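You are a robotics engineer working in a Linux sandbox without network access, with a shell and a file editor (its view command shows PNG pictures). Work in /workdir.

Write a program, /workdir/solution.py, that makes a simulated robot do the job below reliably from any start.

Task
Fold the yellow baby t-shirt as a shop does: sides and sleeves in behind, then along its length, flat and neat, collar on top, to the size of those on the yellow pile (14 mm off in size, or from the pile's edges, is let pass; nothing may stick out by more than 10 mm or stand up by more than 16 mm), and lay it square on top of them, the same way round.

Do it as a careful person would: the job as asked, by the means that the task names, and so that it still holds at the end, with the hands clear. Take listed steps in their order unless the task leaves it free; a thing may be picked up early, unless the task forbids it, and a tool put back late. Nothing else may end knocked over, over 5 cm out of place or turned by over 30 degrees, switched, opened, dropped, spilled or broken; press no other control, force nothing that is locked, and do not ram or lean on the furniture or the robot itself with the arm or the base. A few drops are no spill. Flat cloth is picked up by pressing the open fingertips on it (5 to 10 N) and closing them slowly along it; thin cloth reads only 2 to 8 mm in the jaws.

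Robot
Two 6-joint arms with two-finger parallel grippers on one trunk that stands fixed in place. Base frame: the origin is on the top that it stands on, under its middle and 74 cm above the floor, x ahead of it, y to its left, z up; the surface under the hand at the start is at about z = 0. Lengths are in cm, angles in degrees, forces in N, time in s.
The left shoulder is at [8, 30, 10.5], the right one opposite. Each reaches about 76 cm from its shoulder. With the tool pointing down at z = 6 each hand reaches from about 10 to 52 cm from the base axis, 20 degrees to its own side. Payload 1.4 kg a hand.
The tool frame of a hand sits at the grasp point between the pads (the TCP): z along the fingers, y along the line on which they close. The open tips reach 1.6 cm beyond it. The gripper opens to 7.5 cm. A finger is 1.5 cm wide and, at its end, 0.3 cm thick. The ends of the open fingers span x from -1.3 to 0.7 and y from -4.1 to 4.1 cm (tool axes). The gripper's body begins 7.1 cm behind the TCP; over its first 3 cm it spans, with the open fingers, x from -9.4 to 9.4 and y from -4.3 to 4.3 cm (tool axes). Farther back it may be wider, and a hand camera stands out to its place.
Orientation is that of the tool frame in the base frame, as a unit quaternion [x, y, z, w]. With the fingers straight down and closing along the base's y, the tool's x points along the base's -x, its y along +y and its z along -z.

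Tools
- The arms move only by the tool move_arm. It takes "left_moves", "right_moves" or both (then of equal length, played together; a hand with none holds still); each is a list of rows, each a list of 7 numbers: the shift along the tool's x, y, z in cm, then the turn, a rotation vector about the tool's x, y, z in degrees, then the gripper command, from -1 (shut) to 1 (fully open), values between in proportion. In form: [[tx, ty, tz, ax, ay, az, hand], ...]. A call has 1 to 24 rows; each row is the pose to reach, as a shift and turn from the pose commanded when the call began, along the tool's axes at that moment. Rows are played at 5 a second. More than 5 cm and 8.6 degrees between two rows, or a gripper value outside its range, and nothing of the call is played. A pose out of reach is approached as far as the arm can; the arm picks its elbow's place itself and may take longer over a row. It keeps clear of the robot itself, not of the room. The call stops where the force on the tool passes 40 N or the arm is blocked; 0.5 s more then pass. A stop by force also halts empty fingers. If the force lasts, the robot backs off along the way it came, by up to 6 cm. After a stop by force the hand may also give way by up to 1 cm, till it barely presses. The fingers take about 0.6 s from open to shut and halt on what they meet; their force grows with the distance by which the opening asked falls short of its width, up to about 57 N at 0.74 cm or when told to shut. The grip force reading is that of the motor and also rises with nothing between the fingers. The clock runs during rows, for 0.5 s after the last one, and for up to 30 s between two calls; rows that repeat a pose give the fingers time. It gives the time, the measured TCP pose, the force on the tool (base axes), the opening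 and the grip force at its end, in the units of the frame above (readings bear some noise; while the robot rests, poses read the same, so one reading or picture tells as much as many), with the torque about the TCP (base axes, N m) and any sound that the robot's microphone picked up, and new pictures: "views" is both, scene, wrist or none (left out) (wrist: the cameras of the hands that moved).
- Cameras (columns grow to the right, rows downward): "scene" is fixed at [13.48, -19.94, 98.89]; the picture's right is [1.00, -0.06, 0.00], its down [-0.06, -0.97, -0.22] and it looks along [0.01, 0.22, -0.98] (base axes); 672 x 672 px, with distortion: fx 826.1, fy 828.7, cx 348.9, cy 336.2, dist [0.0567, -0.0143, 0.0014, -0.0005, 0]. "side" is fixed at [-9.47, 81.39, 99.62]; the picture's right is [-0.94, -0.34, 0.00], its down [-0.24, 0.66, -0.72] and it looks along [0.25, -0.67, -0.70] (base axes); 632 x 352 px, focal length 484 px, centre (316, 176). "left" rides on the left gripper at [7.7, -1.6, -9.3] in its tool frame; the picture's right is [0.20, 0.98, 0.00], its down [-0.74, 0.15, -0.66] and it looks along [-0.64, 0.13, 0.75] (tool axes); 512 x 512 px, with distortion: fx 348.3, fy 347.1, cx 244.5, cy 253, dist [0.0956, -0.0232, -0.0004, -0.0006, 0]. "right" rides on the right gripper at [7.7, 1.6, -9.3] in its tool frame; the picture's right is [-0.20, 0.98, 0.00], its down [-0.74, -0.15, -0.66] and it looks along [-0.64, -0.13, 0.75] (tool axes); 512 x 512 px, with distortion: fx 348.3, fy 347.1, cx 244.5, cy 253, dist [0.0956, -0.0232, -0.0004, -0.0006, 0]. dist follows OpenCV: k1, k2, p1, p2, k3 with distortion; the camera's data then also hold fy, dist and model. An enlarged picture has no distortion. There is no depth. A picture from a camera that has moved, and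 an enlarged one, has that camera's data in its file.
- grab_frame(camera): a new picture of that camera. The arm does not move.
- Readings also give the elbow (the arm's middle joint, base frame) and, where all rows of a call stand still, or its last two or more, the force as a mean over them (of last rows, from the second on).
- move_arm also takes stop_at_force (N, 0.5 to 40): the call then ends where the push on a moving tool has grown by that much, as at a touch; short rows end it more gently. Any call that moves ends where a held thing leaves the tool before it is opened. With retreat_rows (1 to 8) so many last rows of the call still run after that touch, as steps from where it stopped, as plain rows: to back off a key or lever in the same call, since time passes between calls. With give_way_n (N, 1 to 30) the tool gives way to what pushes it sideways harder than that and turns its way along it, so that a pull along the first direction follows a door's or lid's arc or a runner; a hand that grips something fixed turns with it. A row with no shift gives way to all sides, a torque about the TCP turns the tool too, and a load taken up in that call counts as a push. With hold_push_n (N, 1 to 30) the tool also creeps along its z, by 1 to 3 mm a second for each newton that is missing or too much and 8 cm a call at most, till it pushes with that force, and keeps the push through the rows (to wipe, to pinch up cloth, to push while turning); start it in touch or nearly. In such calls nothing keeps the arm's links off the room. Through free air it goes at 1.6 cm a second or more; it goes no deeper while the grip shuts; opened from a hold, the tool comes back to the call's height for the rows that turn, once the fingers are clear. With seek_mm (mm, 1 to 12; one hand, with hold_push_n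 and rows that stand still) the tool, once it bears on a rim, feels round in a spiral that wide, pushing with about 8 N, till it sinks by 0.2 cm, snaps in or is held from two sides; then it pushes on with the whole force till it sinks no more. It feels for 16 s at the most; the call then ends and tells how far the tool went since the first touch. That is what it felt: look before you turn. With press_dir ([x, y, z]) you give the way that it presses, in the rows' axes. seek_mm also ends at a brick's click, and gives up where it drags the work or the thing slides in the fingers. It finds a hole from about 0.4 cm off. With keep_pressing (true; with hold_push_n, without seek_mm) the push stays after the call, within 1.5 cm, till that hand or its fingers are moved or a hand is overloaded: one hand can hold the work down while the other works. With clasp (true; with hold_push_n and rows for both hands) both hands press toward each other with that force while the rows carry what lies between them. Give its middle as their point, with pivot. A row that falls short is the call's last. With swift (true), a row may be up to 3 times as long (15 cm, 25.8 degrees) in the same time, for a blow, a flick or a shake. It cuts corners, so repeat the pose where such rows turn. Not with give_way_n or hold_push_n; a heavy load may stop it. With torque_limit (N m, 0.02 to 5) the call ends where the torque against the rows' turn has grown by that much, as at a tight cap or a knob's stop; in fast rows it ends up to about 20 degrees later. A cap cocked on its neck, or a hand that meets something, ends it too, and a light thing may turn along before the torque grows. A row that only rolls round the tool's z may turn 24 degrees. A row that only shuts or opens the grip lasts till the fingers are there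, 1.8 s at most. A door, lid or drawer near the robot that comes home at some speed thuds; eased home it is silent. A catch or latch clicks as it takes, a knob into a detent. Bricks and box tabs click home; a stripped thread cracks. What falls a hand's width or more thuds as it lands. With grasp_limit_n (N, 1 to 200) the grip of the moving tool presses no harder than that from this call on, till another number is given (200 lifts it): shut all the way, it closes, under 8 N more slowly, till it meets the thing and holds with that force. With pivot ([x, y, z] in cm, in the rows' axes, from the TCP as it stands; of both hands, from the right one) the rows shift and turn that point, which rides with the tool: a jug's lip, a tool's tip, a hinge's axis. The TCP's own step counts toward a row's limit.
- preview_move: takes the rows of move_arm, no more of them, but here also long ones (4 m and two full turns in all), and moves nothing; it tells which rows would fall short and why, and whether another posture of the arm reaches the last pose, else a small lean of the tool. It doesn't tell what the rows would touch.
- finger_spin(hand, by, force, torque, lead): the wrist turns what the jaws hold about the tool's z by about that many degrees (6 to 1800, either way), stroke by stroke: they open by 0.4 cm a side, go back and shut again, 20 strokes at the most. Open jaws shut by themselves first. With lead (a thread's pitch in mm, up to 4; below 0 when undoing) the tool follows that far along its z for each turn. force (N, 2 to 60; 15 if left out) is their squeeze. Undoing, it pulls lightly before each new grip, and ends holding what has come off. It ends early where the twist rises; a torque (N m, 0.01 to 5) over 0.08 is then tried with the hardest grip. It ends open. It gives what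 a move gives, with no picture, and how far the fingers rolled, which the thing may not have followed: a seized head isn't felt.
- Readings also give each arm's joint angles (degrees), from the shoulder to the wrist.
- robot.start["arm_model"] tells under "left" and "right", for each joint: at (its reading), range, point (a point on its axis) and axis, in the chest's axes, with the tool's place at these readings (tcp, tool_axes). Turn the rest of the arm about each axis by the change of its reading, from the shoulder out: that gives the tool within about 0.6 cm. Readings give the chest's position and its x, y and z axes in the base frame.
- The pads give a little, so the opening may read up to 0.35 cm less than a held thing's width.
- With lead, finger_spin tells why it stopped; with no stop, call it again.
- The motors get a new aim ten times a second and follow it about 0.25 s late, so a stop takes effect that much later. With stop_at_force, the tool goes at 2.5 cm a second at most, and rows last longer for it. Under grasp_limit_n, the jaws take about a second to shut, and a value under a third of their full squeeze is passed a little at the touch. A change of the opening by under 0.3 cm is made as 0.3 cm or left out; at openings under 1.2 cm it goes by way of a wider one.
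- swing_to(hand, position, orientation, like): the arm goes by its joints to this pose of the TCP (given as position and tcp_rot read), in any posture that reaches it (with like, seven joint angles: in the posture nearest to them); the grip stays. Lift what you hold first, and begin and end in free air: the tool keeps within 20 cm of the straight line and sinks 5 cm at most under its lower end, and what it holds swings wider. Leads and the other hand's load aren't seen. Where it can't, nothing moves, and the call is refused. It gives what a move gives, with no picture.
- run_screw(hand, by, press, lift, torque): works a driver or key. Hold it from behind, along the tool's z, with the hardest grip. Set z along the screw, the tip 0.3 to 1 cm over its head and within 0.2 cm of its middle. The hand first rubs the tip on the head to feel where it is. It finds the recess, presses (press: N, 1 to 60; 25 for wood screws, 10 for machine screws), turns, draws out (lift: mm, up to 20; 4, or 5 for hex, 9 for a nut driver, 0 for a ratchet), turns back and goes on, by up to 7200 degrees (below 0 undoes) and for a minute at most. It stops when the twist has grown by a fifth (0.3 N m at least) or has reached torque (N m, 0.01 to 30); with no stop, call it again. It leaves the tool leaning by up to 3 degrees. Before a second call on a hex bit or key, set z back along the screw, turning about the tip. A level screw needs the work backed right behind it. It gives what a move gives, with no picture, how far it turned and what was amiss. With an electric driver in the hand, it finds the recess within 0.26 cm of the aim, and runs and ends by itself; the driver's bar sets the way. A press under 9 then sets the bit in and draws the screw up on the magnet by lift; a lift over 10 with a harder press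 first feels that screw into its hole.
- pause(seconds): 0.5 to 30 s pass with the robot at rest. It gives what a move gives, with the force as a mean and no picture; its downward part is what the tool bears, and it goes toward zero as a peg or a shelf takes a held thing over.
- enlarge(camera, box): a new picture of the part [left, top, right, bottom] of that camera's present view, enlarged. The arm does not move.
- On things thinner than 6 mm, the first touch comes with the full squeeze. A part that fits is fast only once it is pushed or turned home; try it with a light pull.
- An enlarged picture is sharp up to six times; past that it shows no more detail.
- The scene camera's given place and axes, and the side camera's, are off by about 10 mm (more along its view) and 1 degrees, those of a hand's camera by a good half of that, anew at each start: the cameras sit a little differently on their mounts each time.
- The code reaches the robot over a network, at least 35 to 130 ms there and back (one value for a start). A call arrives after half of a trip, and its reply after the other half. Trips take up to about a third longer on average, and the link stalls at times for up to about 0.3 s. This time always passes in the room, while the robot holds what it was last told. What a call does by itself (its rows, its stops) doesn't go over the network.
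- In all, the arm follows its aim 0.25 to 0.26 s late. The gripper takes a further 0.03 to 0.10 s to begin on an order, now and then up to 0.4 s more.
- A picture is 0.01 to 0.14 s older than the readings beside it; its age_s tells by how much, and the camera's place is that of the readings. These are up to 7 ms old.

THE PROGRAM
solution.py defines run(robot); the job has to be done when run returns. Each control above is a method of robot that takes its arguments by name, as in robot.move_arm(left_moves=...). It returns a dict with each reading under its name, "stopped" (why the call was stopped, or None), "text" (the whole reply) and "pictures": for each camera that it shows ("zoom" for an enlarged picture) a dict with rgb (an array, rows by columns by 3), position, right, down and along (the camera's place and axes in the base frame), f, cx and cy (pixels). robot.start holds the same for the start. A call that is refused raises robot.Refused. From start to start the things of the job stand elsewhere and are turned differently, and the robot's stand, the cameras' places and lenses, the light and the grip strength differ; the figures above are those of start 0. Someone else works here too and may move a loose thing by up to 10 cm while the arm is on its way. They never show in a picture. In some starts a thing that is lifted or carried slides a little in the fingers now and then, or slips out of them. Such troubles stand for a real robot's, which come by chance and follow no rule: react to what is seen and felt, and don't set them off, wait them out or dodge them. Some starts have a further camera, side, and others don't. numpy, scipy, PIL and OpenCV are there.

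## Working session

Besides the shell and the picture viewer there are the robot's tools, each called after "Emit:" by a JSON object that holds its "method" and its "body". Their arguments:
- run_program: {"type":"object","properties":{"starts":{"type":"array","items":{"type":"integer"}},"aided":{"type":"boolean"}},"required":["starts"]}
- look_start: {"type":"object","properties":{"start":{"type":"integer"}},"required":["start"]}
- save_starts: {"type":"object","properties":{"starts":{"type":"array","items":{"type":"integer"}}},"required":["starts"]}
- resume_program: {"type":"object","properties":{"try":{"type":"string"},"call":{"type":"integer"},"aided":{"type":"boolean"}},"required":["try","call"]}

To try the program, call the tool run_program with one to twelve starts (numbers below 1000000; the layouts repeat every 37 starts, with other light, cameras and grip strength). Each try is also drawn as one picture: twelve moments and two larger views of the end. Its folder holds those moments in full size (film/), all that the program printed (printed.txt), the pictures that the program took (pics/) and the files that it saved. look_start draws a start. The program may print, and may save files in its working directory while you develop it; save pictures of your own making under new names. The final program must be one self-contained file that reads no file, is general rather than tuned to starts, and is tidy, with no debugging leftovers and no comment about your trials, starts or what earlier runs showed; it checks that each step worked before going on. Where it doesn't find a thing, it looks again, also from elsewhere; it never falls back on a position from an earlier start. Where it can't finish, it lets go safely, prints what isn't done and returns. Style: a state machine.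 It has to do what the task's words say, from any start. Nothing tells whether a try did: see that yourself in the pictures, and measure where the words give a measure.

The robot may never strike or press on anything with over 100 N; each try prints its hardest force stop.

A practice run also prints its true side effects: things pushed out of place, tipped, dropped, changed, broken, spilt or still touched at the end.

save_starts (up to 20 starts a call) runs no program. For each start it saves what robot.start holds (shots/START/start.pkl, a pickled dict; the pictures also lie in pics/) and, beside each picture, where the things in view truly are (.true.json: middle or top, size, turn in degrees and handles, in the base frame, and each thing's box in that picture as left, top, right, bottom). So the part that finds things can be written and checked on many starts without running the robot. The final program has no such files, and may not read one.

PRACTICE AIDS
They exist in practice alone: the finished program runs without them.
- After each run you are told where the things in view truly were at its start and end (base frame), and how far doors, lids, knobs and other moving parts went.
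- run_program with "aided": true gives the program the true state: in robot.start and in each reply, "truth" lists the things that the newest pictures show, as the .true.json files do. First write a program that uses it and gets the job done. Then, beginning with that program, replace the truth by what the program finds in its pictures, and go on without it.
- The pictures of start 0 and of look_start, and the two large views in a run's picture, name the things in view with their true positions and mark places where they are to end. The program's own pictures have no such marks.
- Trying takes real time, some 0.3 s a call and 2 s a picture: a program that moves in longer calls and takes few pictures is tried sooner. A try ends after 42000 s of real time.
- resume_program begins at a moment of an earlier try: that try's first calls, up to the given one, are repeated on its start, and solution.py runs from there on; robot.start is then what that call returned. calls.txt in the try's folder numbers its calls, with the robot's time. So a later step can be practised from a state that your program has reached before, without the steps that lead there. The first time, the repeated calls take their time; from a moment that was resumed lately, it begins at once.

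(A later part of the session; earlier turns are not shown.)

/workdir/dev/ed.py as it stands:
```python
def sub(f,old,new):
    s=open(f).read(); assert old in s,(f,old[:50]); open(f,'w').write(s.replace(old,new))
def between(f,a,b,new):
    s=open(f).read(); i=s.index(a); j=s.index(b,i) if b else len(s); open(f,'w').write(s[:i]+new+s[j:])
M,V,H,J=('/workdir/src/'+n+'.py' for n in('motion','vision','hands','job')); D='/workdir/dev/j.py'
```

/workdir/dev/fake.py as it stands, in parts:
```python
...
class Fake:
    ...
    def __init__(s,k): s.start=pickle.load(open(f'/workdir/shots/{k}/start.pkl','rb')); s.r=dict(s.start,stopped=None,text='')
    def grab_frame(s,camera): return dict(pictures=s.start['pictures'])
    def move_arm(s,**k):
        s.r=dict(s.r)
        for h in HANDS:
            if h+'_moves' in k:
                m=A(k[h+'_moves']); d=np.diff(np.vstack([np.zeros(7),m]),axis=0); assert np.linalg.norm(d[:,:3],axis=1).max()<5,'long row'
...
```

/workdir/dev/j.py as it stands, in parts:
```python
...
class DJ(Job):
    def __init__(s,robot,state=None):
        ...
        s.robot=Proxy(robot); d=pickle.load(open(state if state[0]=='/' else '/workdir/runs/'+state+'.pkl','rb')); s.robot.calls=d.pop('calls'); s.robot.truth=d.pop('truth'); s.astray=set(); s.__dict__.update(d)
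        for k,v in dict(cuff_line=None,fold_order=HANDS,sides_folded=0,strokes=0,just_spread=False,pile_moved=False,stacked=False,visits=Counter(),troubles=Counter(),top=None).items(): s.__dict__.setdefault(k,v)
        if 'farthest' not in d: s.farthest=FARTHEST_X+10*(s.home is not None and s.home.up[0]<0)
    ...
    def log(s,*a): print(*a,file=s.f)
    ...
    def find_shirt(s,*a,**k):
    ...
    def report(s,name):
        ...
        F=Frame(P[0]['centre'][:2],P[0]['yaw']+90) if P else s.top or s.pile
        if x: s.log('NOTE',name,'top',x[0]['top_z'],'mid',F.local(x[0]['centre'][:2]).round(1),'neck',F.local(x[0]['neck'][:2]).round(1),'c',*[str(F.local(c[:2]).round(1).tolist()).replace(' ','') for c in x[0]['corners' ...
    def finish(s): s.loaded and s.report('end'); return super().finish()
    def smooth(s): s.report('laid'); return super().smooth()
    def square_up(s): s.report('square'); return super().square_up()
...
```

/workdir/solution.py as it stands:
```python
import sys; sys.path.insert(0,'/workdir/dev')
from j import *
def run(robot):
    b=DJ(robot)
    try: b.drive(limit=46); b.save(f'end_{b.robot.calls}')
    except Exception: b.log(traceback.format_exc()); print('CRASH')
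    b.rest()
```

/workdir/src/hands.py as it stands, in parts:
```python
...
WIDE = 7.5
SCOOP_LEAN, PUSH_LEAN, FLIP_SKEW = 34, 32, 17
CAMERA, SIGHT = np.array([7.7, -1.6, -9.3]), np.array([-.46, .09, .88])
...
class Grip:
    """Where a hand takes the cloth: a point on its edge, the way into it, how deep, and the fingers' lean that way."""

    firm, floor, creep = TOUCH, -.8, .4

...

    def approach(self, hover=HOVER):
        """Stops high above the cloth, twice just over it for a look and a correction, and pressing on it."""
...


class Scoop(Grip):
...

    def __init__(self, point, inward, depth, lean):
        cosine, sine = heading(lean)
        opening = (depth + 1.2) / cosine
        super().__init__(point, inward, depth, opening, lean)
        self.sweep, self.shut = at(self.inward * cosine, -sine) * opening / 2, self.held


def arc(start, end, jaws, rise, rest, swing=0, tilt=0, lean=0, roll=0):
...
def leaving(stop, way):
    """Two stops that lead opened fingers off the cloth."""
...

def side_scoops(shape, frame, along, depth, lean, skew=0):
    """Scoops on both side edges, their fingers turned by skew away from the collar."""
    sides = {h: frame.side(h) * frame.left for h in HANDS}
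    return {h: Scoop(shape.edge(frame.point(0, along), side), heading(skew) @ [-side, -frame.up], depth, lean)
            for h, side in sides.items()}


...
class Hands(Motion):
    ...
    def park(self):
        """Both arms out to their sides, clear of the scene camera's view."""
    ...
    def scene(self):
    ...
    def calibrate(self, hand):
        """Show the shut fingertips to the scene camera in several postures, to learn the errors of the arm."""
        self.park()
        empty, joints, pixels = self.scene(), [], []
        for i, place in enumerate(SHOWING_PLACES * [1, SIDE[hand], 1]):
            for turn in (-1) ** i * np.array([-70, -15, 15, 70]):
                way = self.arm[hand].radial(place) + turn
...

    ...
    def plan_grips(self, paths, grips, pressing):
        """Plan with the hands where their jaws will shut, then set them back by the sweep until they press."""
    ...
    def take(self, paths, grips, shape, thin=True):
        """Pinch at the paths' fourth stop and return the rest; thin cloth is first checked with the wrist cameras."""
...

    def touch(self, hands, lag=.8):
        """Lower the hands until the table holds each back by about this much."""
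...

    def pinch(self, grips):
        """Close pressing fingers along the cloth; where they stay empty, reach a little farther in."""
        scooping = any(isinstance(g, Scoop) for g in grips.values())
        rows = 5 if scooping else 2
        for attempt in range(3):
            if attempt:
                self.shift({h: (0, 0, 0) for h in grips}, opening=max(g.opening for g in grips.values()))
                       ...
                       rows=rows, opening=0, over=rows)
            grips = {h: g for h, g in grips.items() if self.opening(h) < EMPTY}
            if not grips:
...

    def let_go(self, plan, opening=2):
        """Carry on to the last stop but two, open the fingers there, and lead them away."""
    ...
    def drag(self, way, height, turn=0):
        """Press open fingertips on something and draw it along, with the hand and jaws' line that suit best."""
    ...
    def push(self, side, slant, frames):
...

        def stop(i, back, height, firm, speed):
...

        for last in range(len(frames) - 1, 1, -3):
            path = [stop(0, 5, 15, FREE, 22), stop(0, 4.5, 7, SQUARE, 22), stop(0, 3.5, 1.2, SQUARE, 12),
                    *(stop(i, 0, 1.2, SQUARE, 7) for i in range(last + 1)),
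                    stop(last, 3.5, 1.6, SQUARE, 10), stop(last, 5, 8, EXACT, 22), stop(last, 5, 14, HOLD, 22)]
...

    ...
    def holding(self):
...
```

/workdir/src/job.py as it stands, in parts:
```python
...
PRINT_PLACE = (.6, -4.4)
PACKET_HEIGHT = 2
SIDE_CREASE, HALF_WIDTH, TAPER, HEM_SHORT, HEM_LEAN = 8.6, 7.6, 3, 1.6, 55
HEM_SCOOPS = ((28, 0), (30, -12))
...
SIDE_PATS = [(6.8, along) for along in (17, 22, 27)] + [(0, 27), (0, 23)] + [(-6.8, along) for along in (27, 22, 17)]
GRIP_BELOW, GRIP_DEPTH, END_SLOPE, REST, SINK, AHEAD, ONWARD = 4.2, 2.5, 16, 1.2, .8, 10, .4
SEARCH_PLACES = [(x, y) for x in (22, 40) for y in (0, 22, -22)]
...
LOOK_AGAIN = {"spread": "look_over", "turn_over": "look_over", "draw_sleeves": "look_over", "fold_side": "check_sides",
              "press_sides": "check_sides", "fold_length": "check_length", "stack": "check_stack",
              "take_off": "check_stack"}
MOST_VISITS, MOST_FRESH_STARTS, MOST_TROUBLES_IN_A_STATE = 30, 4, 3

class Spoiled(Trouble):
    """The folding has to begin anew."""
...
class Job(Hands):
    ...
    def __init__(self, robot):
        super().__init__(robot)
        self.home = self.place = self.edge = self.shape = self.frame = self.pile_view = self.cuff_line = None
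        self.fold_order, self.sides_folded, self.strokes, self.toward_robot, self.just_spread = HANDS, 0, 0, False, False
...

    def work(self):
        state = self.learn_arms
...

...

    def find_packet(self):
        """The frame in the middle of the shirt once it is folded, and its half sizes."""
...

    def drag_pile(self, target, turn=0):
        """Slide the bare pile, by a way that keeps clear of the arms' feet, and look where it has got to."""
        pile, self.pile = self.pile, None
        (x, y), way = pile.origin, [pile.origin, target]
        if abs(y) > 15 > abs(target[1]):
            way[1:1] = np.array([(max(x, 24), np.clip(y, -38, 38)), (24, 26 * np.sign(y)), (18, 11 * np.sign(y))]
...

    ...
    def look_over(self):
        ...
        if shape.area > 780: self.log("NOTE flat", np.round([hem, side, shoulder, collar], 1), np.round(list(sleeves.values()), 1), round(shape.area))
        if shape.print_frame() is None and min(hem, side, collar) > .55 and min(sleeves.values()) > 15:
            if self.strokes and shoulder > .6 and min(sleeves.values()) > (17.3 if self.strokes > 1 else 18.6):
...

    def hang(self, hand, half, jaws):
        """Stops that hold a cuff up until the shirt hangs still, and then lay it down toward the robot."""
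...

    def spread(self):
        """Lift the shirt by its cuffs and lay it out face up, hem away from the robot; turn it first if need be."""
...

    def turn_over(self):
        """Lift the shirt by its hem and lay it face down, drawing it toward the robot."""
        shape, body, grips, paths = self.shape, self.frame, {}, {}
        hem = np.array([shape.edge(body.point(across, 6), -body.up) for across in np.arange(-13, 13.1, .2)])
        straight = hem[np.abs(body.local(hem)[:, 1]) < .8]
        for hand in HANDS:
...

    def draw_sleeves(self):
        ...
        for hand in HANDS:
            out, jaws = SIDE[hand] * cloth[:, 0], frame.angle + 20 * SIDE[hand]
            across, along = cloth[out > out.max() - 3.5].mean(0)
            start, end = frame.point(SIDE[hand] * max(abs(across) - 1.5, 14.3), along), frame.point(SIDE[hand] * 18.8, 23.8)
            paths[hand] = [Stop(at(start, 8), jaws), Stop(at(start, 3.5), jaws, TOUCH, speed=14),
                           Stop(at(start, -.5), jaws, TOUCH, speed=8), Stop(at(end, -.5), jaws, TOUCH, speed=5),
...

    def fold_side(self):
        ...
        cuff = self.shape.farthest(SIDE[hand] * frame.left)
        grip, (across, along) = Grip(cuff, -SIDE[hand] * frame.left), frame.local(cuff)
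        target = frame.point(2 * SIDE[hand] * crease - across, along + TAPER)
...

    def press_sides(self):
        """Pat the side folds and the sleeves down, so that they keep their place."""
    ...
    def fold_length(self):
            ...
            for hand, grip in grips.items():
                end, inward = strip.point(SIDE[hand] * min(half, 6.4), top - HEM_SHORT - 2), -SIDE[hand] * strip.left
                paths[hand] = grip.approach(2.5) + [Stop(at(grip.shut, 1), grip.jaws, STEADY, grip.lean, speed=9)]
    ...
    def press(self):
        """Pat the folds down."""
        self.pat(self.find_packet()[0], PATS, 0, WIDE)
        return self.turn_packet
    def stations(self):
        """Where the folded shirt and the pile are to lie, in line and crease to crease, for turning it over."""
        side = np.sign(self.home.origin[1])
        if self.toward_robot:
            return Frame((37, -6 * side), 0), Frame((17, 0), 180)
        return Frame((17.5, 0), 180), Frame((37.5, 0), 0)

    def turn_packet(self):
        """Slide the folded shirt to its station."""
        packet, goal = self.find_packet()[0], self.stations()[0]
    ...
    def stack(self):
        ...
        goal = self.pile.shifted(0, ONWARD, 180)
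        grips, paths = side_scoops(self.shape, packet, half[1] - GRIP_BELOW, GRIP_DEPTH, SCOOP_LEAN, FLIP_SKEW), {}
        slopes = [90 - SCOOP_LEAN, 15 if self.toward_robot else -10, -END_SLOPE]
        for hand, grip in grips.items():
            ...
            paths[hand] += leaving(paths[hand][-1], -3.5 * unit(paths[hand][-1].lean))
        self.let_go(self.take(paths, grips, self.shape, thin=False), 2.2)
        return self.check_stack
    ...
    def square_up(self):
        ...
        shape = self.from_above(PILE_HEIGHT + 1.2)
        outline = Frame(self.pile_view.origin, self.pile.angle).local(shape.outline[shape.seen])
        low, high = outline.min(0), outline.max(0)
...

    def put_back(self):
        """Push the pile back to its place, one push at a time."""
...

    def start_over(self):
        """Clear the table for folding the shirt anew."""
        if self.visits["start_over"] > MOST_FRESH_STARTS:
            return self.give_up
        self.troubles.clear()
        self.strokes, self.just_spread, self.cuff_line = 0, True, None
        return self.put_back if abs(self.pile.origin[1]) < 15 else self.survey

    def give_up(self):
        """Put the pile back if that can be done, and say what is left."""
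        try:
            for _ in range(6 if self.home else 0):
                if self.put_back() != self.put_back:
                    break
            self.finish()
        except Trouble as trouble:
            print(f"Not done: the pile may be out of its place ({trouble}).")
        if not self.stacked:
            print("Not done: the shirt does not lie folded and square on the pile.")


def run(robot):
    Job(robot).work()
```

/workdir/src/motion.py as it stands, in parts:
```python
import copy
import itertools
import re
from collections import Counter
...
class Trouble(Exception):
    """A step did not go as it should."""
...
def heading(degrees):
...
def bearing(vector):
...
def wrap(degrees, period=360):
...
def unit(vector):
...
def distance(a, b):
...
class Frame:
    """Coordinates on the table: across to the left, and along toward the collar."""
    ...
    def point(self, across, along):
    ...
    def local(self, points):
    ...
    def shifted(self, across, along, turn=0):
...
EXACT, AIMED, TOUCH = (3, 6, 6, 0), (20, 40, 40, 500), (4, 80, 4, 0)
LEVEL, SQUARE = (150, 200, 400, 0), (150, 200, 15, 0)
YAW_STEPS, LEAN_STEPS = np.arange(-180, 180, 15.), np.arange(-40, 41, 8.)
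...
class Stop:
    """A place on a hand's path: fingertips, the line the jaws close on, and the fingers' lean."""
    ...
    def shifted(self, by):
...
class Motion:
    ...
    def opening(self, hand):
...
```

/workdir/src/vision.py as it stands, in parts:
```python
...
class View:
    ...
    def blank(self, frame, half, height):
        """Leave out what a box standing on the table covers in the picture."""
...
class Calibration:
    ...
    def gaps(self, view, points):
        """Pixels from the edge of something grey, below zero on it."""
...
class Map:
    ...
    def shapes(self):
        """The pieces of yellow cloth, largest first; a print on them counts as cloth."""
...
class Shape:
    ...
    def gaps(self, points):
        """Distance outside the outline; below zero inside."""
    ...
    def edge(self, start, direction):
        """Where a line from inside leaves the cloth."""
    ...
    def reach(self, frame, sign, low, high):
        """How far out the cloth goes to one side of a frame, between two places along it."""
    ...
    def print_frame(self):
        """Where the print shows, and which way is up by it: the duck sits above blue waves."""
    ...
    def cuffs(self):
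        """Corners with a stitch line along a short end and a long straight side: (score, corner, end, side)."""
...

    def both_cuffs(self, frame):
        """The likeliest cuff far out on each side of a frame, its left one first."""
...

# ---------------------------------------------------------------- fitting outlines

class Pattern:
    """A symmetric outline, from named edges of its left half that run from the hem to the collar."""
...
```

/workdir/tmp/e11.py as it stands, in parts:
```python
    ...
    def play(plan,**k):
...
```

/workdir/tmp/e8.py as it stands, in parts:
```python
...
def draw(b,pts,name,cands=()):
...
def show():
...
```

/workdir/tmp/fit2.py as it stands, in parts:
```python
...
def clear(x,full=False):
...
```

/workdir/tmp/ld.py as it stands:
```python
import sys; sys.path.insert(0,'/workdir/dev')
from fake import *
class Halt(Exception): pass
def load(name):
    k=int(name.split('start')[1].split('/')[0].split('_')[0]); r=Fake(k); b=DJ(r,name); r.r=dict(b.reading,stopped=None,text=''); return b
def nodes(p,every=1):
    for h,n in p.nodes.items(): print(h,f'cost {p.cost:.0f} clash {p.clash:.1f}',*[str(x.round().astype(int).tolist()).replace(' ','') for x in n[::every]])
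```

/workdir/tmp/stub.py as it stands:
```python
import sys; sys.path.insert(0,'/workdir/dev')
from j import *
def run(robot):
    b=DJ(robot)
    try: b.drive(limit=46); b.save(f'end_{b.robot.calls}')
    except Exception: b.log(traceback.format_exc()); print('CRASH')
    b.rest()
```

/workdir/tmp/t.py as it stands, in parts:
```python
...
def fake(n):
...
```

```bash
cd /workdir && cp -r src tmp/src_115 && cat > tmp/ed1.py <<'EOF'
import sys; sys.path.insert(0,'/workdir/dev')
from ed import *
# ---- vision
between(V,'    def both_cuffs(self, frame):','\n\n# ---------------------------------------------------------------- fitting outlines','''    def both_cuffs(self, frame, slack=1.5):
        """The likeliest cuff on each side of a frame, within about slack of the widest place; its left one first."""
        found, pair = self.cuffs(), []
        if not found:
            raise Trouble("the shirt shows no corner")
        for sign in (1, -1):
            widest = (sign * frame.local(self.outline)[:, 0]).max()
            pair.append(max(found, key=lambda c: (c[0] + .1) * np.exp((sign * frame.local(c[1])[0] - widest) / slack)))
        return pair

    def fresh_pairs(self):
        """Pairs of one of the two ends along y and another corner, the left one first; chance varies their order."""
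        ends, pairs = self.both_cuffs(Frame(self.centre, 0)), []
        line = Frame(ends[0][1], bearing(ends[1][1] - ends[0][1]))
        for corner in self.cuffs():
            apart = [distance(corner[1], end[1]) for end in ends]
            for end, span in zip(ends, apart):
                if min(apart) > 7 and span > 16:
                    worth = np.log(corner[0] + .2) + abs(line.local(corner[1])[0]) / 5 + min(span, 34) / 6
                    pairs.append((worth + np.random.uniform(0, 1.5), sorted((corner, end), key=lambda c: -c[1][1])))
        return [pair for _, pair in sorted(pairs, key=lambda p: -p[0])][:3] or [ends]
''')
sub(M,'import itertools\n','')
# ---- hands
sub(H,'SCOOP_LEAN, PUSH_LEAN, FLIP_SKEW = 34, 32, 17','SCOOP_LEAN, PUSH_LEAN, FLIP_SKEW = 34, 44, 17')
sub(H,'firm, floor, creep = TOUCH, -.8, .4','firm, floor, creep, least = TOUCH, -.8, .4, EMPTY')
sub(H,'''    def __init__(self, point, inward, depth, lean):
        cosine''','''    def __init__(self, point, inward, depth, lean, least):
        cosine''')
sub(H,'''* opening / 2, self.held
''','''* opening / 2, self.held
        self.least = least
''')
sub(H,'def side_scoops(shape, frame, along, depth, lean, skew=0):','def side_scoops(shape, frame, along, depth, lean, skew, least=EMPTY):')
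sub(H,'[-side, -frame.up], depth, lean)','[-side, -frame.up], depth, lean, least)')
sub(H,'where they stay empty, reach a little farther in.','where they hold too little, try again.')
sub(H,'for attempt in range(3):\n            if attempt:','for attempt in range(2 if scooping else 3):\n            if attempt:')
sub(H,'if self.opening(h) < EMPTY}','if self.opening(h) < g.least}')
sub(H,'stop(0, 3.5, 1.2, SQUARE, 12),\n                    *(stop(i, 0, 1.2, SQUARE, 7)','stop(0, 3.5, 1, SQUARE, 12),\n                    *(stop(i, 0, 1, SQUARE, 7)')
sub(H,'''    def touch(self, hands''','''    def fold_over(self, hand, edge, target, inward, shape, swing=0):
        """Pinch an edge of flat cloth and lay it over on a target."""
        grip, way = Grip(edge, inward), unit(target - edge)
        path = grip.approach() + arc(edge + .8 * way, target - .8 * way, grip.jaws, 1.1, 1, swing, 15)
        self.let_go(self.take({hand: path + leaving(path[-1], way)}, {hand: grip}, shape))

    def touch(self, hands''')
# ---- job
sub(J,'SIDE_CREASE, HALF_WIDTH, TAPER, HEM_SHORT, HEM_LEAN = 8.6, 7.6, 3, 1.6, 55','SIDE_CREASE, HALF_WIDTH, TAPER, HEM_SHORT, HEM_HALF, HEM_LEAN = 9.2, 7.2, 3, 2.8, 5, 55')
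sub(J,'GRIP_BELOW, GRIP_DEPTH, END_SLOPE, REST, SINK, AHEAD, ONWARD = 4.2, 2.5, 16, 1.2, .8, 10, .4','GRIP_BELOW, GRIP_DEPTH, ALL_LAYERS, END_SLOPE, REST, SINK, AHEAD, ONWARD = 5, 2.5, .45, 16, 1.2, .8, 10, -.5')
sub(J,'''"press_sides": "check_sides", "fold_length": "check_length", "stack": "check_stack",
              "take_off": "check_stack"}''','''"tuck_hem": "check_sides", "press_sides": "check_sides", "fold_length": "check_length",
              "stack": "check_stack"}''')
sub(J,'MOST_VISITS, MOST_FRESH_STARTS, MOST_TROUBLES_IN_A_STATE = 30, 4, 3','MOST_VISITS, MOST_FRESH_STARTS, MOST_TROUBLES_IN_A_STATE = 60, 5, 3')
between(J,'        self.home = self.place =','    def work(self)','''        self.home = self.place = self.edge = self.shape = self.frame = self.pile_view = self.flared = None
        self.fold_order, self.sides_folded, self.half_length = HANDS, 0, PILE_HALF[1]
        self.strokes = self.tucks = self.layings = self.fresh_starts = 0
        self.toward_robot = self.just_spread = self.doubtful = self.pile_moved = self.stacked = False
        self.visits, self.troubles = Counter(), Counter()

''')
between(J,'    def find_packet(self):','    def drag_pile','''    def beside_pile(self):
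        """Cloth that lies or hangs well off the pile."""
        self.park()
        return Map([self.scene().blank(self.pile, PILE_HALF + 2.5, PILE_HEIGHT + 3)], 1).shapes()

    def find_packet(self, tolerance=1.4):
        """The frame in the middle of the folded shirt, and its half sizes; a pile next to it hides its crease."""
        self.shape = self.find_shirt(PACKET_HEIGHT - .5)
        self.frame, half = self.shape.box(self.frame.angle, 40)
        self.log("NOTE K", (2 * half).round(1), round(self.frame.angle))
        if abs(self.pile.origin[1]) < 15:
            self.frame, half[1] = self.frame.shifted(0, half[1] - self.half_length), self.half_length
        self.half_length = half[1]
        if 2 * np.abs(half - PACKET_HALF).max() > tolerance:
            raise Spoiled("the folded shirt measures {:.1f} by {:.1f} cm".format(*2 * half))
        return self.frame, half

''')
sub(J,'PACKET_HEIGHT = 2\n','PACKET_HALF, PACKET_HEIGHT = PILE_HALF + (0, .2), 2\n')
sub(J,'self.pat(self.find_packet()[0], PATS','self.pat(self.find_packet(2.6)[0], PATS')
between(J,'        if shape.print_frame() is None and min(hem, side, collar)','    def hang(self','''        if shape.print_frame() is None and min(hem, side) > .7 and shape.area > 750:
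            collar_flat = collar > .55 or frame.point(0, SHIRT_LENGTH)[0] > self.edge + 2
            if collar_flat and self.strokes and shoulder > .6 and min(sleeves.values()) > 19.8 - 1.2 * self.strokes:
                self.fold_order, self.sides_folded, self.tucks = sorted(HANDS, key=sleeves.get), 0, 0
                return self.fold_side
            if collar_flat and self.strokes < 2 and min(sleeves.values()) > 13.3:
                return self.draw_sleeves
            if self.layings < 3:
                return self.turn_over
        frame = self.frame = BODY_ONLY.fit(shape, 180 + NEAR)
        share, corners = BODY_ONLY.share(shape, frame), shape.gaps(frame.point(np.array([12.2, -12.2]), np.zeros(2)))
        if shape.area > 420: self.log("NOTE rect", round(share, 2), corners.round(1))
        if self.just_spread and (share < .78 or corners.max() > 5):
            self.doubtful = True
        return self.turn_over if shape.area > 420 and share > .9 and corners.max() < 2.1 else self.spread

''')
between(J,'    def spread(self):','    def turn_over(self):','''    def hanging(self, corners):
        """The paths, grips and final jaws' lines for hanging the shirt from two corners, the left hand's first."""
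        paths, grips, jaws = {}, {}, {}
        for hand, (_, corner, end, side) in zip(HANDS, corners):
            grip = grips[hand] = Grip(corner + 1.3 * end, side, 2.2)
            jaws[hand] = grip.jaws + wrap(-90 * SIDE[hand] - grip.jaws)
            aloft = self.hang(hand, 18.2, jaws[hand])
            paths[hand] = grip.approach() + [
                Stop(at(grip.held, 5), grip.jaws, HOLD),
                Stop(at((grip.held + aloft[0].tip[:2]) / 2, 15), (grip.jaws + jaws[hand]) / 2, LOOSE)] + aloft
        return paths, grips, jaws

    def spread(self):
        """Lift the shirt by its cuffs and lay it out face up, hem away from the robot; turn it first if need be.

        Where the corners taken last were not the cuffs, another one is tried, and gently.
        """
        shape, doubtful = self.shape, self.doubtful
        front = shape.print_frame() or Frame(shape.centre, 180)
        pairs = shape.fresh_pairs() if doubtful else [shape.both_cuffs(front, 1.5 if self.just_spread else 4)[::-1]]
        askew = [wrap(90 - bearing(left[1] - right[1])) for left, right in pairs]
        self.doubtful = self.just_spread = False
        for pair, turn in zip(pairs, askew):
            paths, grips, jaws = self.hanging(pair)
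            plan = self.plan(paths) if abs(turn) < (70 if doubtful else 35) else None
            if plan and plan.clash < -.3 and plan.cost < 100:
                break
        else:
            self.drag([shape.centre, np.array([27, self.place.origin[1]])], 0, 1.15 * np.clip(askew[0], -113, 113))
            return self.look_over
        self.just_spread, self.layings, self.strokes = True, 0, 0
        plan = self.take(paths, grips, shape)
        try:
            self.play(plan, 4, **({"stop_at_force": 22} if doubtful else {}))
        except Trouble:
            if len(self.holding()) < 2:
                raise
            half = np.clip(distance(self.tip("left"), self.tip("right")) / 2 - 1, 9, 18.2)
            self.log("NOTE taut", round(half, 1))
            plan = self.plan({h: self.hang(h, half, jaws[h]) for h in HANDS})
        self.let_go(plan, 2.5)
        return self.look_over

''')
sub(J,'''        shape, body, grips, paths = self.shape, self.frame, {}, {}
        hem =''','''        shape, body, grips, paths = self.shape, self.frame, {}, {}
        self.just_spread, self.layings, self.strokes = False, self.layings + 1, 0
        hem =''')
sub(J,'''            out, jaws = SIDE[hand] * cloth[:, 0], frame.angle + 20 * SIDE[hand]
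            across, along = cloth[out > out.max() - 3.5].mean(0)
            start, end = frame.point(SIDE[hand] * max(abs(across) - 1.5, 14.3), along), frame.point(SIDE[hand] * 18.8, 23.8)
''','''            out, jaws = SIDE[hand] * cloth[:, 0] * (cloth[:, 1] > 17), frame.angle + 20 * SIDE[hand]
            across, along = cloth[out > max(out.max() - 3.5, 12.9)].mean(0)
            start = frame.point(SIDE[hand] * min(max(abs(across) - 1.5, 14.3), out.max() - 1), along)
            end = frame.point(SIDE[hand] * 18.8, 23.8)
''')
between(J,'        grip, (across, along) = Grip(cuff','    def press_sides','''        across, along = frame.local(cuff)
        target = frame.point(2 * SIDE[hand] * crease - across, along + TAPER)
        self.fold_over(hand, cuff, target, -SIDE[hand] * frame.left, self.shape, -3.3 * frame.up)
        return self.check_sides

    def check_sides(self):
        """Tell by the shirt's width how many sides are folded, and measure how far those reach."""
        shape = self.shape = self.find_shirt(.7)
        width = shape.reach(self.frame, 1, 14, 40) + shape.reach(self.frame, -1, 14, 40)
        self.sides_folded = int(width < 33) + int(width < 22)
        if not self.sides_folded:
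            return self.look_over
        if self.sides_folded == 1:
            self.frame = FLAT.fit(shape, NEAR, BODY_EDGES, SIDE[self.fold_order[1]])
        else:
            self.frame = STRIP.fit(shape, NEAR, stretch=.2)
        for hand in self.fold_order[:self.sides_folded]:
            self.log("NOTE", hand[0], np.round([shape.reach(self.frame, SIDE[hand], a, a + 5) for a in (0, 8, 16, 21, 26)], 1))
            hem, upper = (shape.reach(self.frame, SIDE[hand], *part) for part in ((-3, 8), (14, 31)))
            flared = hem > max(8.3, upper + 1)
            if (hem < 4.5 or not 6 < upper < 10 or flared and self.tucks > 3
                    or np.ptp(shape.outline @ self.frame.up) < SHIRT_LENGTH - 2.5):
                raise Spoiled(f"the {hand} side is not folded straight")
            if flared:
                self.flared = hand
                return self.tuck_hem
        return self.fold_side if self.sides_folded == 1 else self.press_sides

    def tuck_hem(self):
        """Turn in a corner of the hem that has not followed its side."""
        hand, frame, shape = self.flared, self.frame, self.shape
        out, low = SIDE[hand] * frame.left, shape.outline[frame.local(shape.outline)[:, 1] < 8]
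        corner = low[np.argmax(low @ (out - .5 * frame.up))]
        self.tucks += 1
        self.fold_over(hand, shape.edge(corner + 1.2 * frame.up - 4 * out, out), frame.point(1.5 * SIDE[hand], 1.4), -out, shape)
        return self.check_sides

''')
sub(J,'min(half, 6.4)','min(half, HEM_HALF)')
between(J,'        if self.toward_robot:\n            return Frame((37','    def turn_packet','''        if self.toward_robot:
            nearer = np.clip(44 - self.edge, 0, 1.5)
            return Frame((37 - nearer, -6 * side), 0), Frame((17 - nearer, 0), 180)
        return Frame((17.5, 0), 180), Frame((37.5, 0), 0)

''')
sub(J,'''        grips, paths = side_scoops(self.shape, packet, half[1] - GRIP_BELOW, GRIP_DEPTH, SCOOP_LEAN, FLIP_SKEW), {}
''','''        depth, paths = GRIP_DEPTH + .6 * self.troubles["stack"], {}
        grips = side_scoops(self.shape, packet, half[1] - GRIP_BELOW, depth, SCOOP_LEAN, FLIP_SKEW, ALL_LAYERS)
''')
between(J,'        self.let_go(self.take(paths, grips, self.shape, thin=False), 2.2)','    def smooth','''        plan = self.take(paths, grips, self.shape, thin=False)
        self.pile_top = PILE_HEIGHT + PACKET_HEIGHT
        self.let_go(plan, 2.2)
        return self.check_stack

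    def check_stack(self):
        """Tell whether the shirt is on the pile or has not been lifted."""
        if self.loaded and self.beside_pile():
            raise Spoiled("the shirt has not all come onto the pile")
        return self.smooth if self.loaded else self.turn_packet

''')
between(J,'        outline = Frame(self.pile_view.origin','    def put_back','''        frame, duck = Frame(self.pile_view.origin, self.pile.angle), shape.print_frame()
        over = np.abs(frame.local(shape.outline[shape.seen])).max(0) - PILE_HALF
        self.log("NOTE Q", *[f(frame.local(shape.outline[shape.seen]), 0).round(1) for f in (np.min, np.max)], duck and frame.local(duck.origin).round(1))
        if duck is None or over.max() > 1.9:
            raise Spoiled("the shirt does not lie square on the pile")
        self.stacked = True
        return self.put_back

''')
sub(J,'''        pile, self.pile = self.pile, None
        try:
            for push''','''        self.park()
        pile, self.pile = self.pile, None
        try:
            for push''')
between(J,'    def start_over(self):','    def give_up','''    def start_over(self):
        """Clear the table for folding the shirt anew."""
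        self.fresh_starts += 1
        if self.fresh_starts > MOST_FRESH_STARTS:
            return self.give_up
        self.troubles.clear()
        self.just_spread, self.doubtful = False, True
        if self.loaded:
            return self.take_off
        return self.put_back if abs(self.pile.origin[1]) < 15 else self.survey

    def take_off(self):
        """Pinch the shirt, lift it off the pile and set it down out of the pile's way."""
        hand, beside = "left" if self.home.origin[1] < 0 else "right", self.beside_pile()
        spot, floor = (beside[0].centre, 0) if beside else (self.pile.origin, PILE_HEIGHT + .5)
        grip, end = Grip(spot, heading(90), 1), np.array([max(self.stations()[0].origin[0], 21), 14 * SIDE[hand]])
        path = [stop.shifted((0, 0, floor)) for stop in grip.approach()]
        path += [Stop(at(spot, 33), grip.jaws, LOOSE, speed=12), Stop(at(end, 33), grip.jaws, LOOSE, speed=12),
                 Stop(at(end, 32.9), grip.jaws, LOOSE, speed=.1), Stop(at(end, 6), grip.jaws, LOOSE, speed=12)]
        plan = self.plan_grips({hand: path + leaving(path[-1], np.array([0, SIDE[hand]]))}, {hand: grip}, 3)
        self.play(plan, 3, opening=grip.opening)
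        self.pinch({hand: grip})
        self.let_go(plan, 4)
        if not self.beside_pile():
            raise Trouble("the shirt is still on the pile")
        self.pile_top = PILE_HEIGHT
        return self.put_back

''')
sub(D,"dict(cuff_line=None,","dict(doubtful=False,tucks=0,layings=1,fresh_starts=0,flared=None,half_length=8.9,")
sub(D,"""round(wrap(s.pile.angle-F.angle)))
""","""round(wrap(s.pile.angle-F.angle)),*[str(F.local(p['centre'][:2]).round(1).tolist()).replace(' ','') for p in T if name=='end' and p['name'].startswith('folded') and p['centre'][2]<4])
""")
sub('/workdir/dev/fake.py','    def move_arm','    def swing_to(s,**k): return s.r\n    def move_arm')
EOF
python3 tmp/ed1.py && cat > tmp/d8.py <<'EOF'
from e8 import *
def dry(nm,state,**k):
    b=load('115_start'+nm); b.__dict__.update(k); b.confirm=lambda s:None; b.offset=lambda h,s:np.zeros(2); b.find_shirt=lambda *a:b.shape; b.beside_pile=lambda: []
    out=[]; play=b.play
    def p(plan,*a,**k):
        if plan.done==0: out.append(f'{plan.cost:.0f}/{plan.clash:.1f}')
        return play(plan,*a,**k)
    b.play=p; pts=[]; take=b.take
    def t(paths,grips,*a,**k): pts.extend(g.point for g in grips.values()); return take(paths,grips,*a,**k)
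    b.take=t
    try: r=getattr(b,state)().__name__
    except Trouble as e: r=e
    print(nm,state,'->',r,*out); return b,pts
if __name__=='__main__':
  for nm in ['20/spread_128','20/spread_139','20/spread_162','17/spread_88','23/spread_97','28/spread_139']:
    b,pts=dry(nm,'spread',doubtful=True); draw(b,pts,nm)
  for nm in ['20/spread_76']:
    b,pts=dry(nm,'spread',just_spread=True); draw(b,pts,nm)
  for nm in ['20/spread_109','36/spread_164']:
    b,_=dry(nm,'look_over'); dry(nm,'draw_sleeves',frame=b.frame); b,pts=dry(nm,'turn_over',frame=b.frame); draw(b,pts,nm)
  for nm in ['26/fold_side_116','28/fold_side_100','33/fold_side_105']:
    b,_=dry(nm,'check_sides'); b,pts=dry(nm,'tuck_hem',frame=b.frame,flared=b.flared); draw(b,pts,nm)
  dry('23/fold_length_150','fold_length'); dry('17/put_back_228','put_back'); dry('23/put_back_198','put_back'); dry('17/put_back_228','take_off'); dry('23/put_back_198','take_off')
  show()
EOF
cd tmp/dry && PYTHONPATH=$PYTHONPATH:/workdir/tmp python3 ../d8.py
```

```text
20/spread_128 spread -> look_over 9/-1.5 7/-1.2
20/spread_139 spread -> look_over 20/-0.3 17/-0.3
20/spread_162 spread -> look_over 39/-1.3 43/-0.1
17/spread_88 spread -> look_over 8/-1.2 6/-1.2
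23/spread_97 spread -> look_over 23/-0.6 21/-0.6
28/spread_139 spread -> look_over 41/-1.2 32/-0.4
20/spread_76 spread -> look_over 17/-0.8 16/-0.8
20/spread_109 look_over -> draw_sleeves
20/spread_109 draw_sleeves -> look_over 2/-2.0
20/spread_109 turn_over -> look_over 32/-1.1 27/-0.9
36/spread_164 look_over -> draw_sleeves
36/spread_164 draw_sleeves -> look_over 3/-1.5
36/spread_164 turn_over -> look_over 47/-1.3 37/-1.2
26/fold_side_116 check_sides -> tuck_hem
26/fold_side_116 tuck_hem -> check_sides 2/-1.8 2/-1.7
28/fold_side_100 check_sides -> tuck_hem
28/fold_side_100 tuck_hem -> check_sides 1/-1.2 1/-1.4
33/fold_side_105 check_sides -> tuck_hem
33/fold_side_105 tuck_hem -> check_sides 2/-1.3 2/-1.1
23/fold_length_150 fold_length -> check_length 33/0.3 22/0.3
17/put_back_228 put_back -> put_back 1/-1.5 3/-1.8
23/put_back_198 put_back -> the pile cannot be pushed to its place 1/-1.8
17/put_back_228 take_off -> the shirt is still on the pile 93/0.4
23/put_back_198 take_off -> the shirt is still on the pile 3/-1.6
```

View /workdir/tmp/a.jpg

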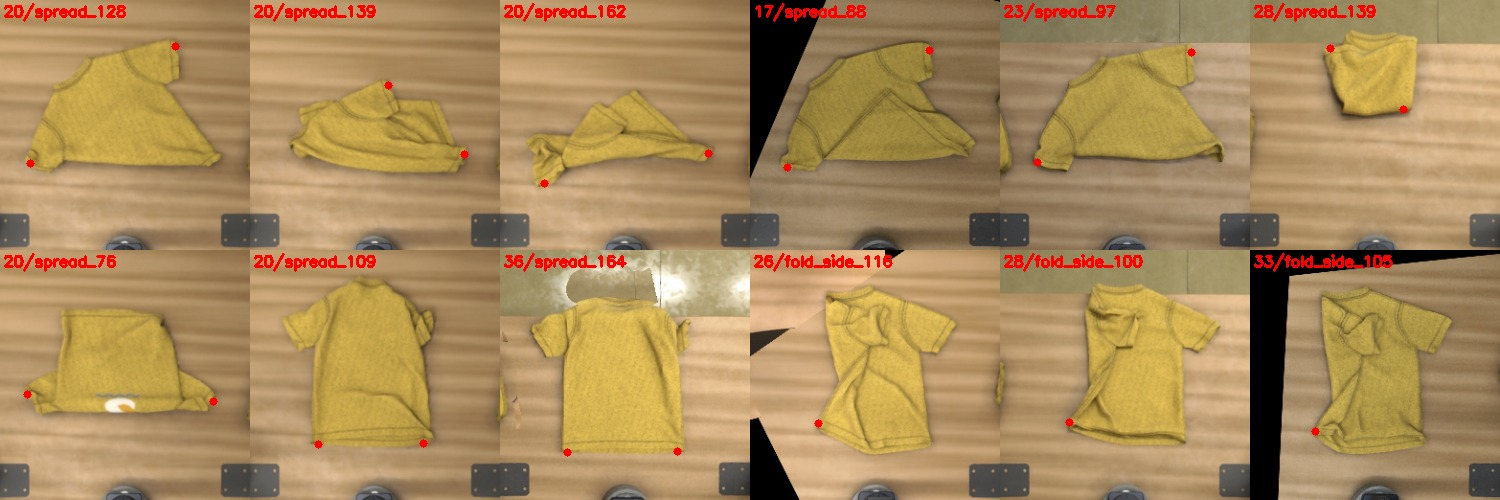

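```bash
cd /workdir && python3 - <<'EOF'
import sys; sys.path.insert(0,'/workdir/dev')
from ed import *
sub(V,'if min(apart) > 7 and span > 16','if min(apart) > 10 and span > 16')
EOF
cat > tmp/d9.py <<'EOF'
from d8 import *
import hands
for lean in (44,40,36,32):
    hands.PUSH_LEAN=lean
    b=load('115_start23/put_back_198'); b.park(); pl=b.plan; L=[]
    def p(paths):
        r=pl(paths); 
        if len(next(iter(paths.values())))>5:
            h=next(iter(paths)); n=r.nodes[h]; L.append(f"{h[0]}{r.cost:.0f}/{r.clash:.1f}"+('' if r.cost>200 else str([f"{np.linalg.norm(n[i,4:]):.0f}y{wrap(n[i,3]-bearing(n[i,4:])):.0f}" for i in r.marks[2:-3:3]]).replace("'",'')))
        return r
    b.plan=p
    try: b.put_back()
    except Trouble: pass
    print(lean,*L[:8])
b=load('115_start17/put_back_228'); b.beside_pile=lambda:[]; b.park()
try: b.take_off()
except Trouble: pass
nodes(b.last,2)
EOF
cd tmp/dry && PYTHONPATH=$PYTHONPATH:/workdir/tmp python3 ../d9.py
```

```text
44 l1712/5.5 r130/1.0[28y3, 44y0, 44y0, 44y0] l1728/5.5 r130/1.0[28y3, 44y0, 44y0] l1768/5.5 r130/1.0[28y3, 44y0] l1712/5.5 r130/1.0[28y3, 44y0, 44y0, 44y0]
40 l478/2.0 r101/0.7[24y3, 40y0, 40y0, 40y0] l493/2.0 r101/0.7[24y3, 40y0, 40y0] l523/2.0 r101/0.7[24y3, 40y0] l478/2.0 r101/0.7[24y3, 40y0, 40y0, 40y0]
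36 l299/0.6 r77/0.2[20y4, 36y0, 36y0, 36y0] l312/0.6 r77/0.2[20y4, 36y0, 36y0] l340/0.6 r77/0.2[20y4, 36y0] l299/0.6 r77/0.2[20y4, 36y0, 36y0, 36y0]
32 l217/-0.6 r54/-0.0[16y5, 32y0, 32y0, 32y0]
left cost 6 clash -1.1 [15,50,14,66,9,10] [24,47,14,54,8,8] [33,42,14,42,6,5] [39,32,14,30,13,3] [42,20,14,18,12,1] [40,6,14,6,11,-9] [37,-1,12,0,9,-9] [37,-1,9,0,8,0] [37,0,10,0,13,-5] [37,0,19,0,22,-14] [37,0,28,0,32,-23] [34,3,33,0,36,-28] [27,8,33,0,36,-29] [21,14,33,0,35,-37] [21,14,28,0,31,-24] [21,14,19,0,14,-15] [21,14,10,0,5,-5] [21,15,6,0,0,0] [21,16,12,0,0,0]
```

```bash
cd /workdir && python3 - <<'EOF'
import sys; sys.path.insert(0,'/workdir/dev')
from ed import *
sub(M,'(150, 200, 15, 0)','(150, 200, 3, 0)')
EOF
sed -i 's/for lean in (44,40,36,32)/for lean in (44,)/; /^b=load(.115_start17/,$d' tmp/d9.py; cd tmp/dry && PYTHONPATH=$PYTHONPATH:/workdir/tmp python3 ../d9.py; head -30 ../d4.py; head -20 ../d7.py
```

```text
44 l1487/5.5 r52/-0.6[12y14, 44y0, 44y0, 44y0]
from t7 import *
import t7
b=t7.b; b.find_pile=lambda:setattr(b,"pile_moved",False)
homes=[(22,-26,1),(23,-32,23),(24,-22,330),(31,-23,36),(24,-18,341),(31,-24,326),(30,-31,38),(26,-34,28),(31,-31,332),(24,52,196),(34,40,215),(29,42,154),(19,54,185),(16,50,180),(29,27,148),(18+8,36,203),(25,26,165),(23,45,149),(21,52,173)]
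for x,y,a in homes:
    b.home=Frame((x,y),a); b.toward_robot=y>0; b.farthest=55.5+10*(y>0); b.pile=b.stations()[1]; b.pile_top=8; b.stacked=True; b.pile_moved=False; o=[]; t=time.time()
    for k in range(7):
        b.park(); p=b.pile
        try: r=b.put_back()
        except Trouble as e: o.append('!'+str(e)); break
        if r!=b.put_back: break
        o.append(f'{next(iter(b.last.nodes))[0]}({b.pile.origin[0]:.0f},{b.pile.origin[1]:.0f},{b.pile.angle:.0f}){last()[0][5:]}')
    print((x,y,a),*o,f'{time.time()-t:.0f}s')
from ld import *
for n in('113_start23/stack_133','113_start33/stack_166','113_start20/stack_211'):
    b=load(n); sh=b.shape; b.find_shirt=lambda *a:sh; b.confirm=lambda s:0; b.park(); b.from_above=lambda *a:sh; F=b.pile
    job.FOLDED.fit=lambda *a:F
    try: b.stack()
    except Trouble as e: print(e)
    print(n,[l.strip()[5:] for l in open('log.txt') if 'plan' in l or 'NOTE' in l])
for k in(17,23,36):
    b=DJ(Fake(k)); b.save=lambda n:0; b.calibrate=lambda h:0; b.drag_pile=lambda t,turn=0:(setattr(b,'find_pile',lambda:0),setattr(b,'pile',Frame(t,b.pile.angle)))
    b.drive(limit=6); print(k,[l.strip()[5:] for l in open('log.txt') if 'STATE' in l or 'TROU' in l])
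```

```bash
cd /workdir && cat > dev/build.py <<'EOF'
"""src/*.py -> one file without the logging"""
import ast,re,sys
out=''
for n in('motion','vision','hands','job'):
    s=open(f'/workdir/src/{n}.py').read()
    s=re.sub(r'^from (motion|vision|hands) import \*\n','\n',s)
    out+=''.join(l for l in s.splitlines(True) if 'self.log(' not in l)
head=open('/workdir/src/head.txt').read()
out=head+out; ast.parse(out)
open(sys.argv[1] if len(sys.argv)>1 else '/workdir/solution.py','w').write(out); print(len(out.splitlines()),'lines')
EOF
cat > src/head.txt <<'EOF'
"""Fold the yellow baby t-shirt as a shop does and lay it square on the yellow pile.

The job is a state machine (class Job): learn the arms' errors, spread the shirt by its cuffs, turn it onto its face,
fold the sides in and the hem up, slide the pile next to it, turn it over onto the pile, smooth it, and push the pile
back to its place. Every step is checked in a picture before the next. Lengths are in cm, angles in degrees.
"""
EOF
python3 dev/build.py tmp/final.py && python3 -m pyflakes tmp/final.py 2>&1 | head
cd tmp/dry && PYTHONPATH=$PYTHONPATH:/workdir/tmp timeout 550 python3 ../d4.py; PYTHONPATH=$PYTHONPATH:/workdir/tmp python3 ../d7.py
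```

```text
1820 lines
python3.13: No module named pyflakes
(22, -26, 1) r(23,-26,3)3 clash=-1.5 3s
(23, -32, 23) r(24,-32,17)2 clash=-2.0 3s
(24, -22, 330) r(24,-22,-30)3 clash=-2.2 2s
(31, -23, 36) r(31,-23,28)2 clash=-2.0 2s
(24, -18, 341) r(24,-18,-19)3 clash=-1.7 2s
(31, -24, 326) r(31,-24,-33)4 clash=-1.8 3s
(30, -31, 38) r(30,-31,34)2 clash=-2.0 3s
(26, -34, 28) r(26,-34,27)2 clash=-2.1 3s
(31, -31, 332) r(31,-31,-28)21 clash=-0.8 3s
(24, 52, 196) r(24,24,177)25 clash=-0.5 r(24,52,196)27 clash=-1.2 5s
(34, 40, 215) r(21,11,164)29 clash=-0.5 r(31,29,186)1 clash=-1.8 r(34,40,201)57 clash=-0.3 9s
(29, 42, 154) r(22,21,166)14 clash=-0.6 r(29,42,154)9 clash=-1.0 5s
(19, 54, 185) r(25,28,179)24 clash=-0.5 r(19,54,185)21 clash=-1.2 5s
(16, 50, 180) r(30,29,173)25 clash=-0.5 r(17,50,185)22 clash=-1.2 5s
(29, 27, 148) r(29,27,148)16 clash=-0.7 3s
(26, 36, 203) r(25,35,194)24 clash=-0.5 2s
(25, 26, 165) r(25,26,165)18 clash=-0.6 2s
(23, 45, 149) r(27,28,166)24 clash=-0.5 r(24,45,156)9 clash=-0.9 5s
(21, 52, 173) r(25,28,175)22 clash=-0.6 r(21,52,173)25 clash=-1.2 5s
the fingers do not get hold of the cloth
113_start23/stack_133 ['K [16.8 17.7] -1', 'V [0. 0.] 0.0', 'cost=38 clash=-1.0', 'cost=35 clash=-1.0']
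the folded shirt measures 18.1 by 17.8 cm
113_start33/stack_166 ['K [18.1 18.3] -186']
the folded shirt measures 18.2 by 17.8 cm
113_start20/stack_211 ['K [18.2 18. ] 176']
survey: the pile is not found
survey: the pile is not found
survey: the pile is not found
survey: the pile is not found
Not done: the shirt does not lie folded and square on the pile.
17 [' learn_arms call 0', ' survey call 0', 'LE the pile is not found', ' survey call 12', 'LE the pile is not found', ' survey call 24', 'LE the pile is not found', ' survey call 36', 'LE the pile is not found', ' give_up call 48']
survey: the pile is not found
survey: the pile is not found
survey: the pile is not found
survey: the pile is not found
Not done: the shirt does not lie folded and square on the pile.
23 [' learn_arms call 0', ' survey call 0', 'LE the pile is not found', ' survey call 8', 'LE the pile is not found', ' survey call 16', 'LE the pile is not found', ' survey call 24', 'LE the pile is not found', ' give_up call 32']
survey: the pile is not found
survey: the pile is not found
survey: the pile is not found
survey: the pile is not found
Not done: the shirt does not lie folded and square on the pile.
36 [' learn_arms call 0', ' survey call 0', 'LE the pile is not found', ' survey call 8', 'LE the pile is not found', ' survey call 16', 'LE the pile is not found', ' survey call 24', 'LE the pile is not found', ' give_up call 32']
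```

```bash
cd /workdir && sed -i 's/limit=46/limit=64/' tmp/stub.py && cp tmp/stub.py solution.py
```

```text
(no output)
```

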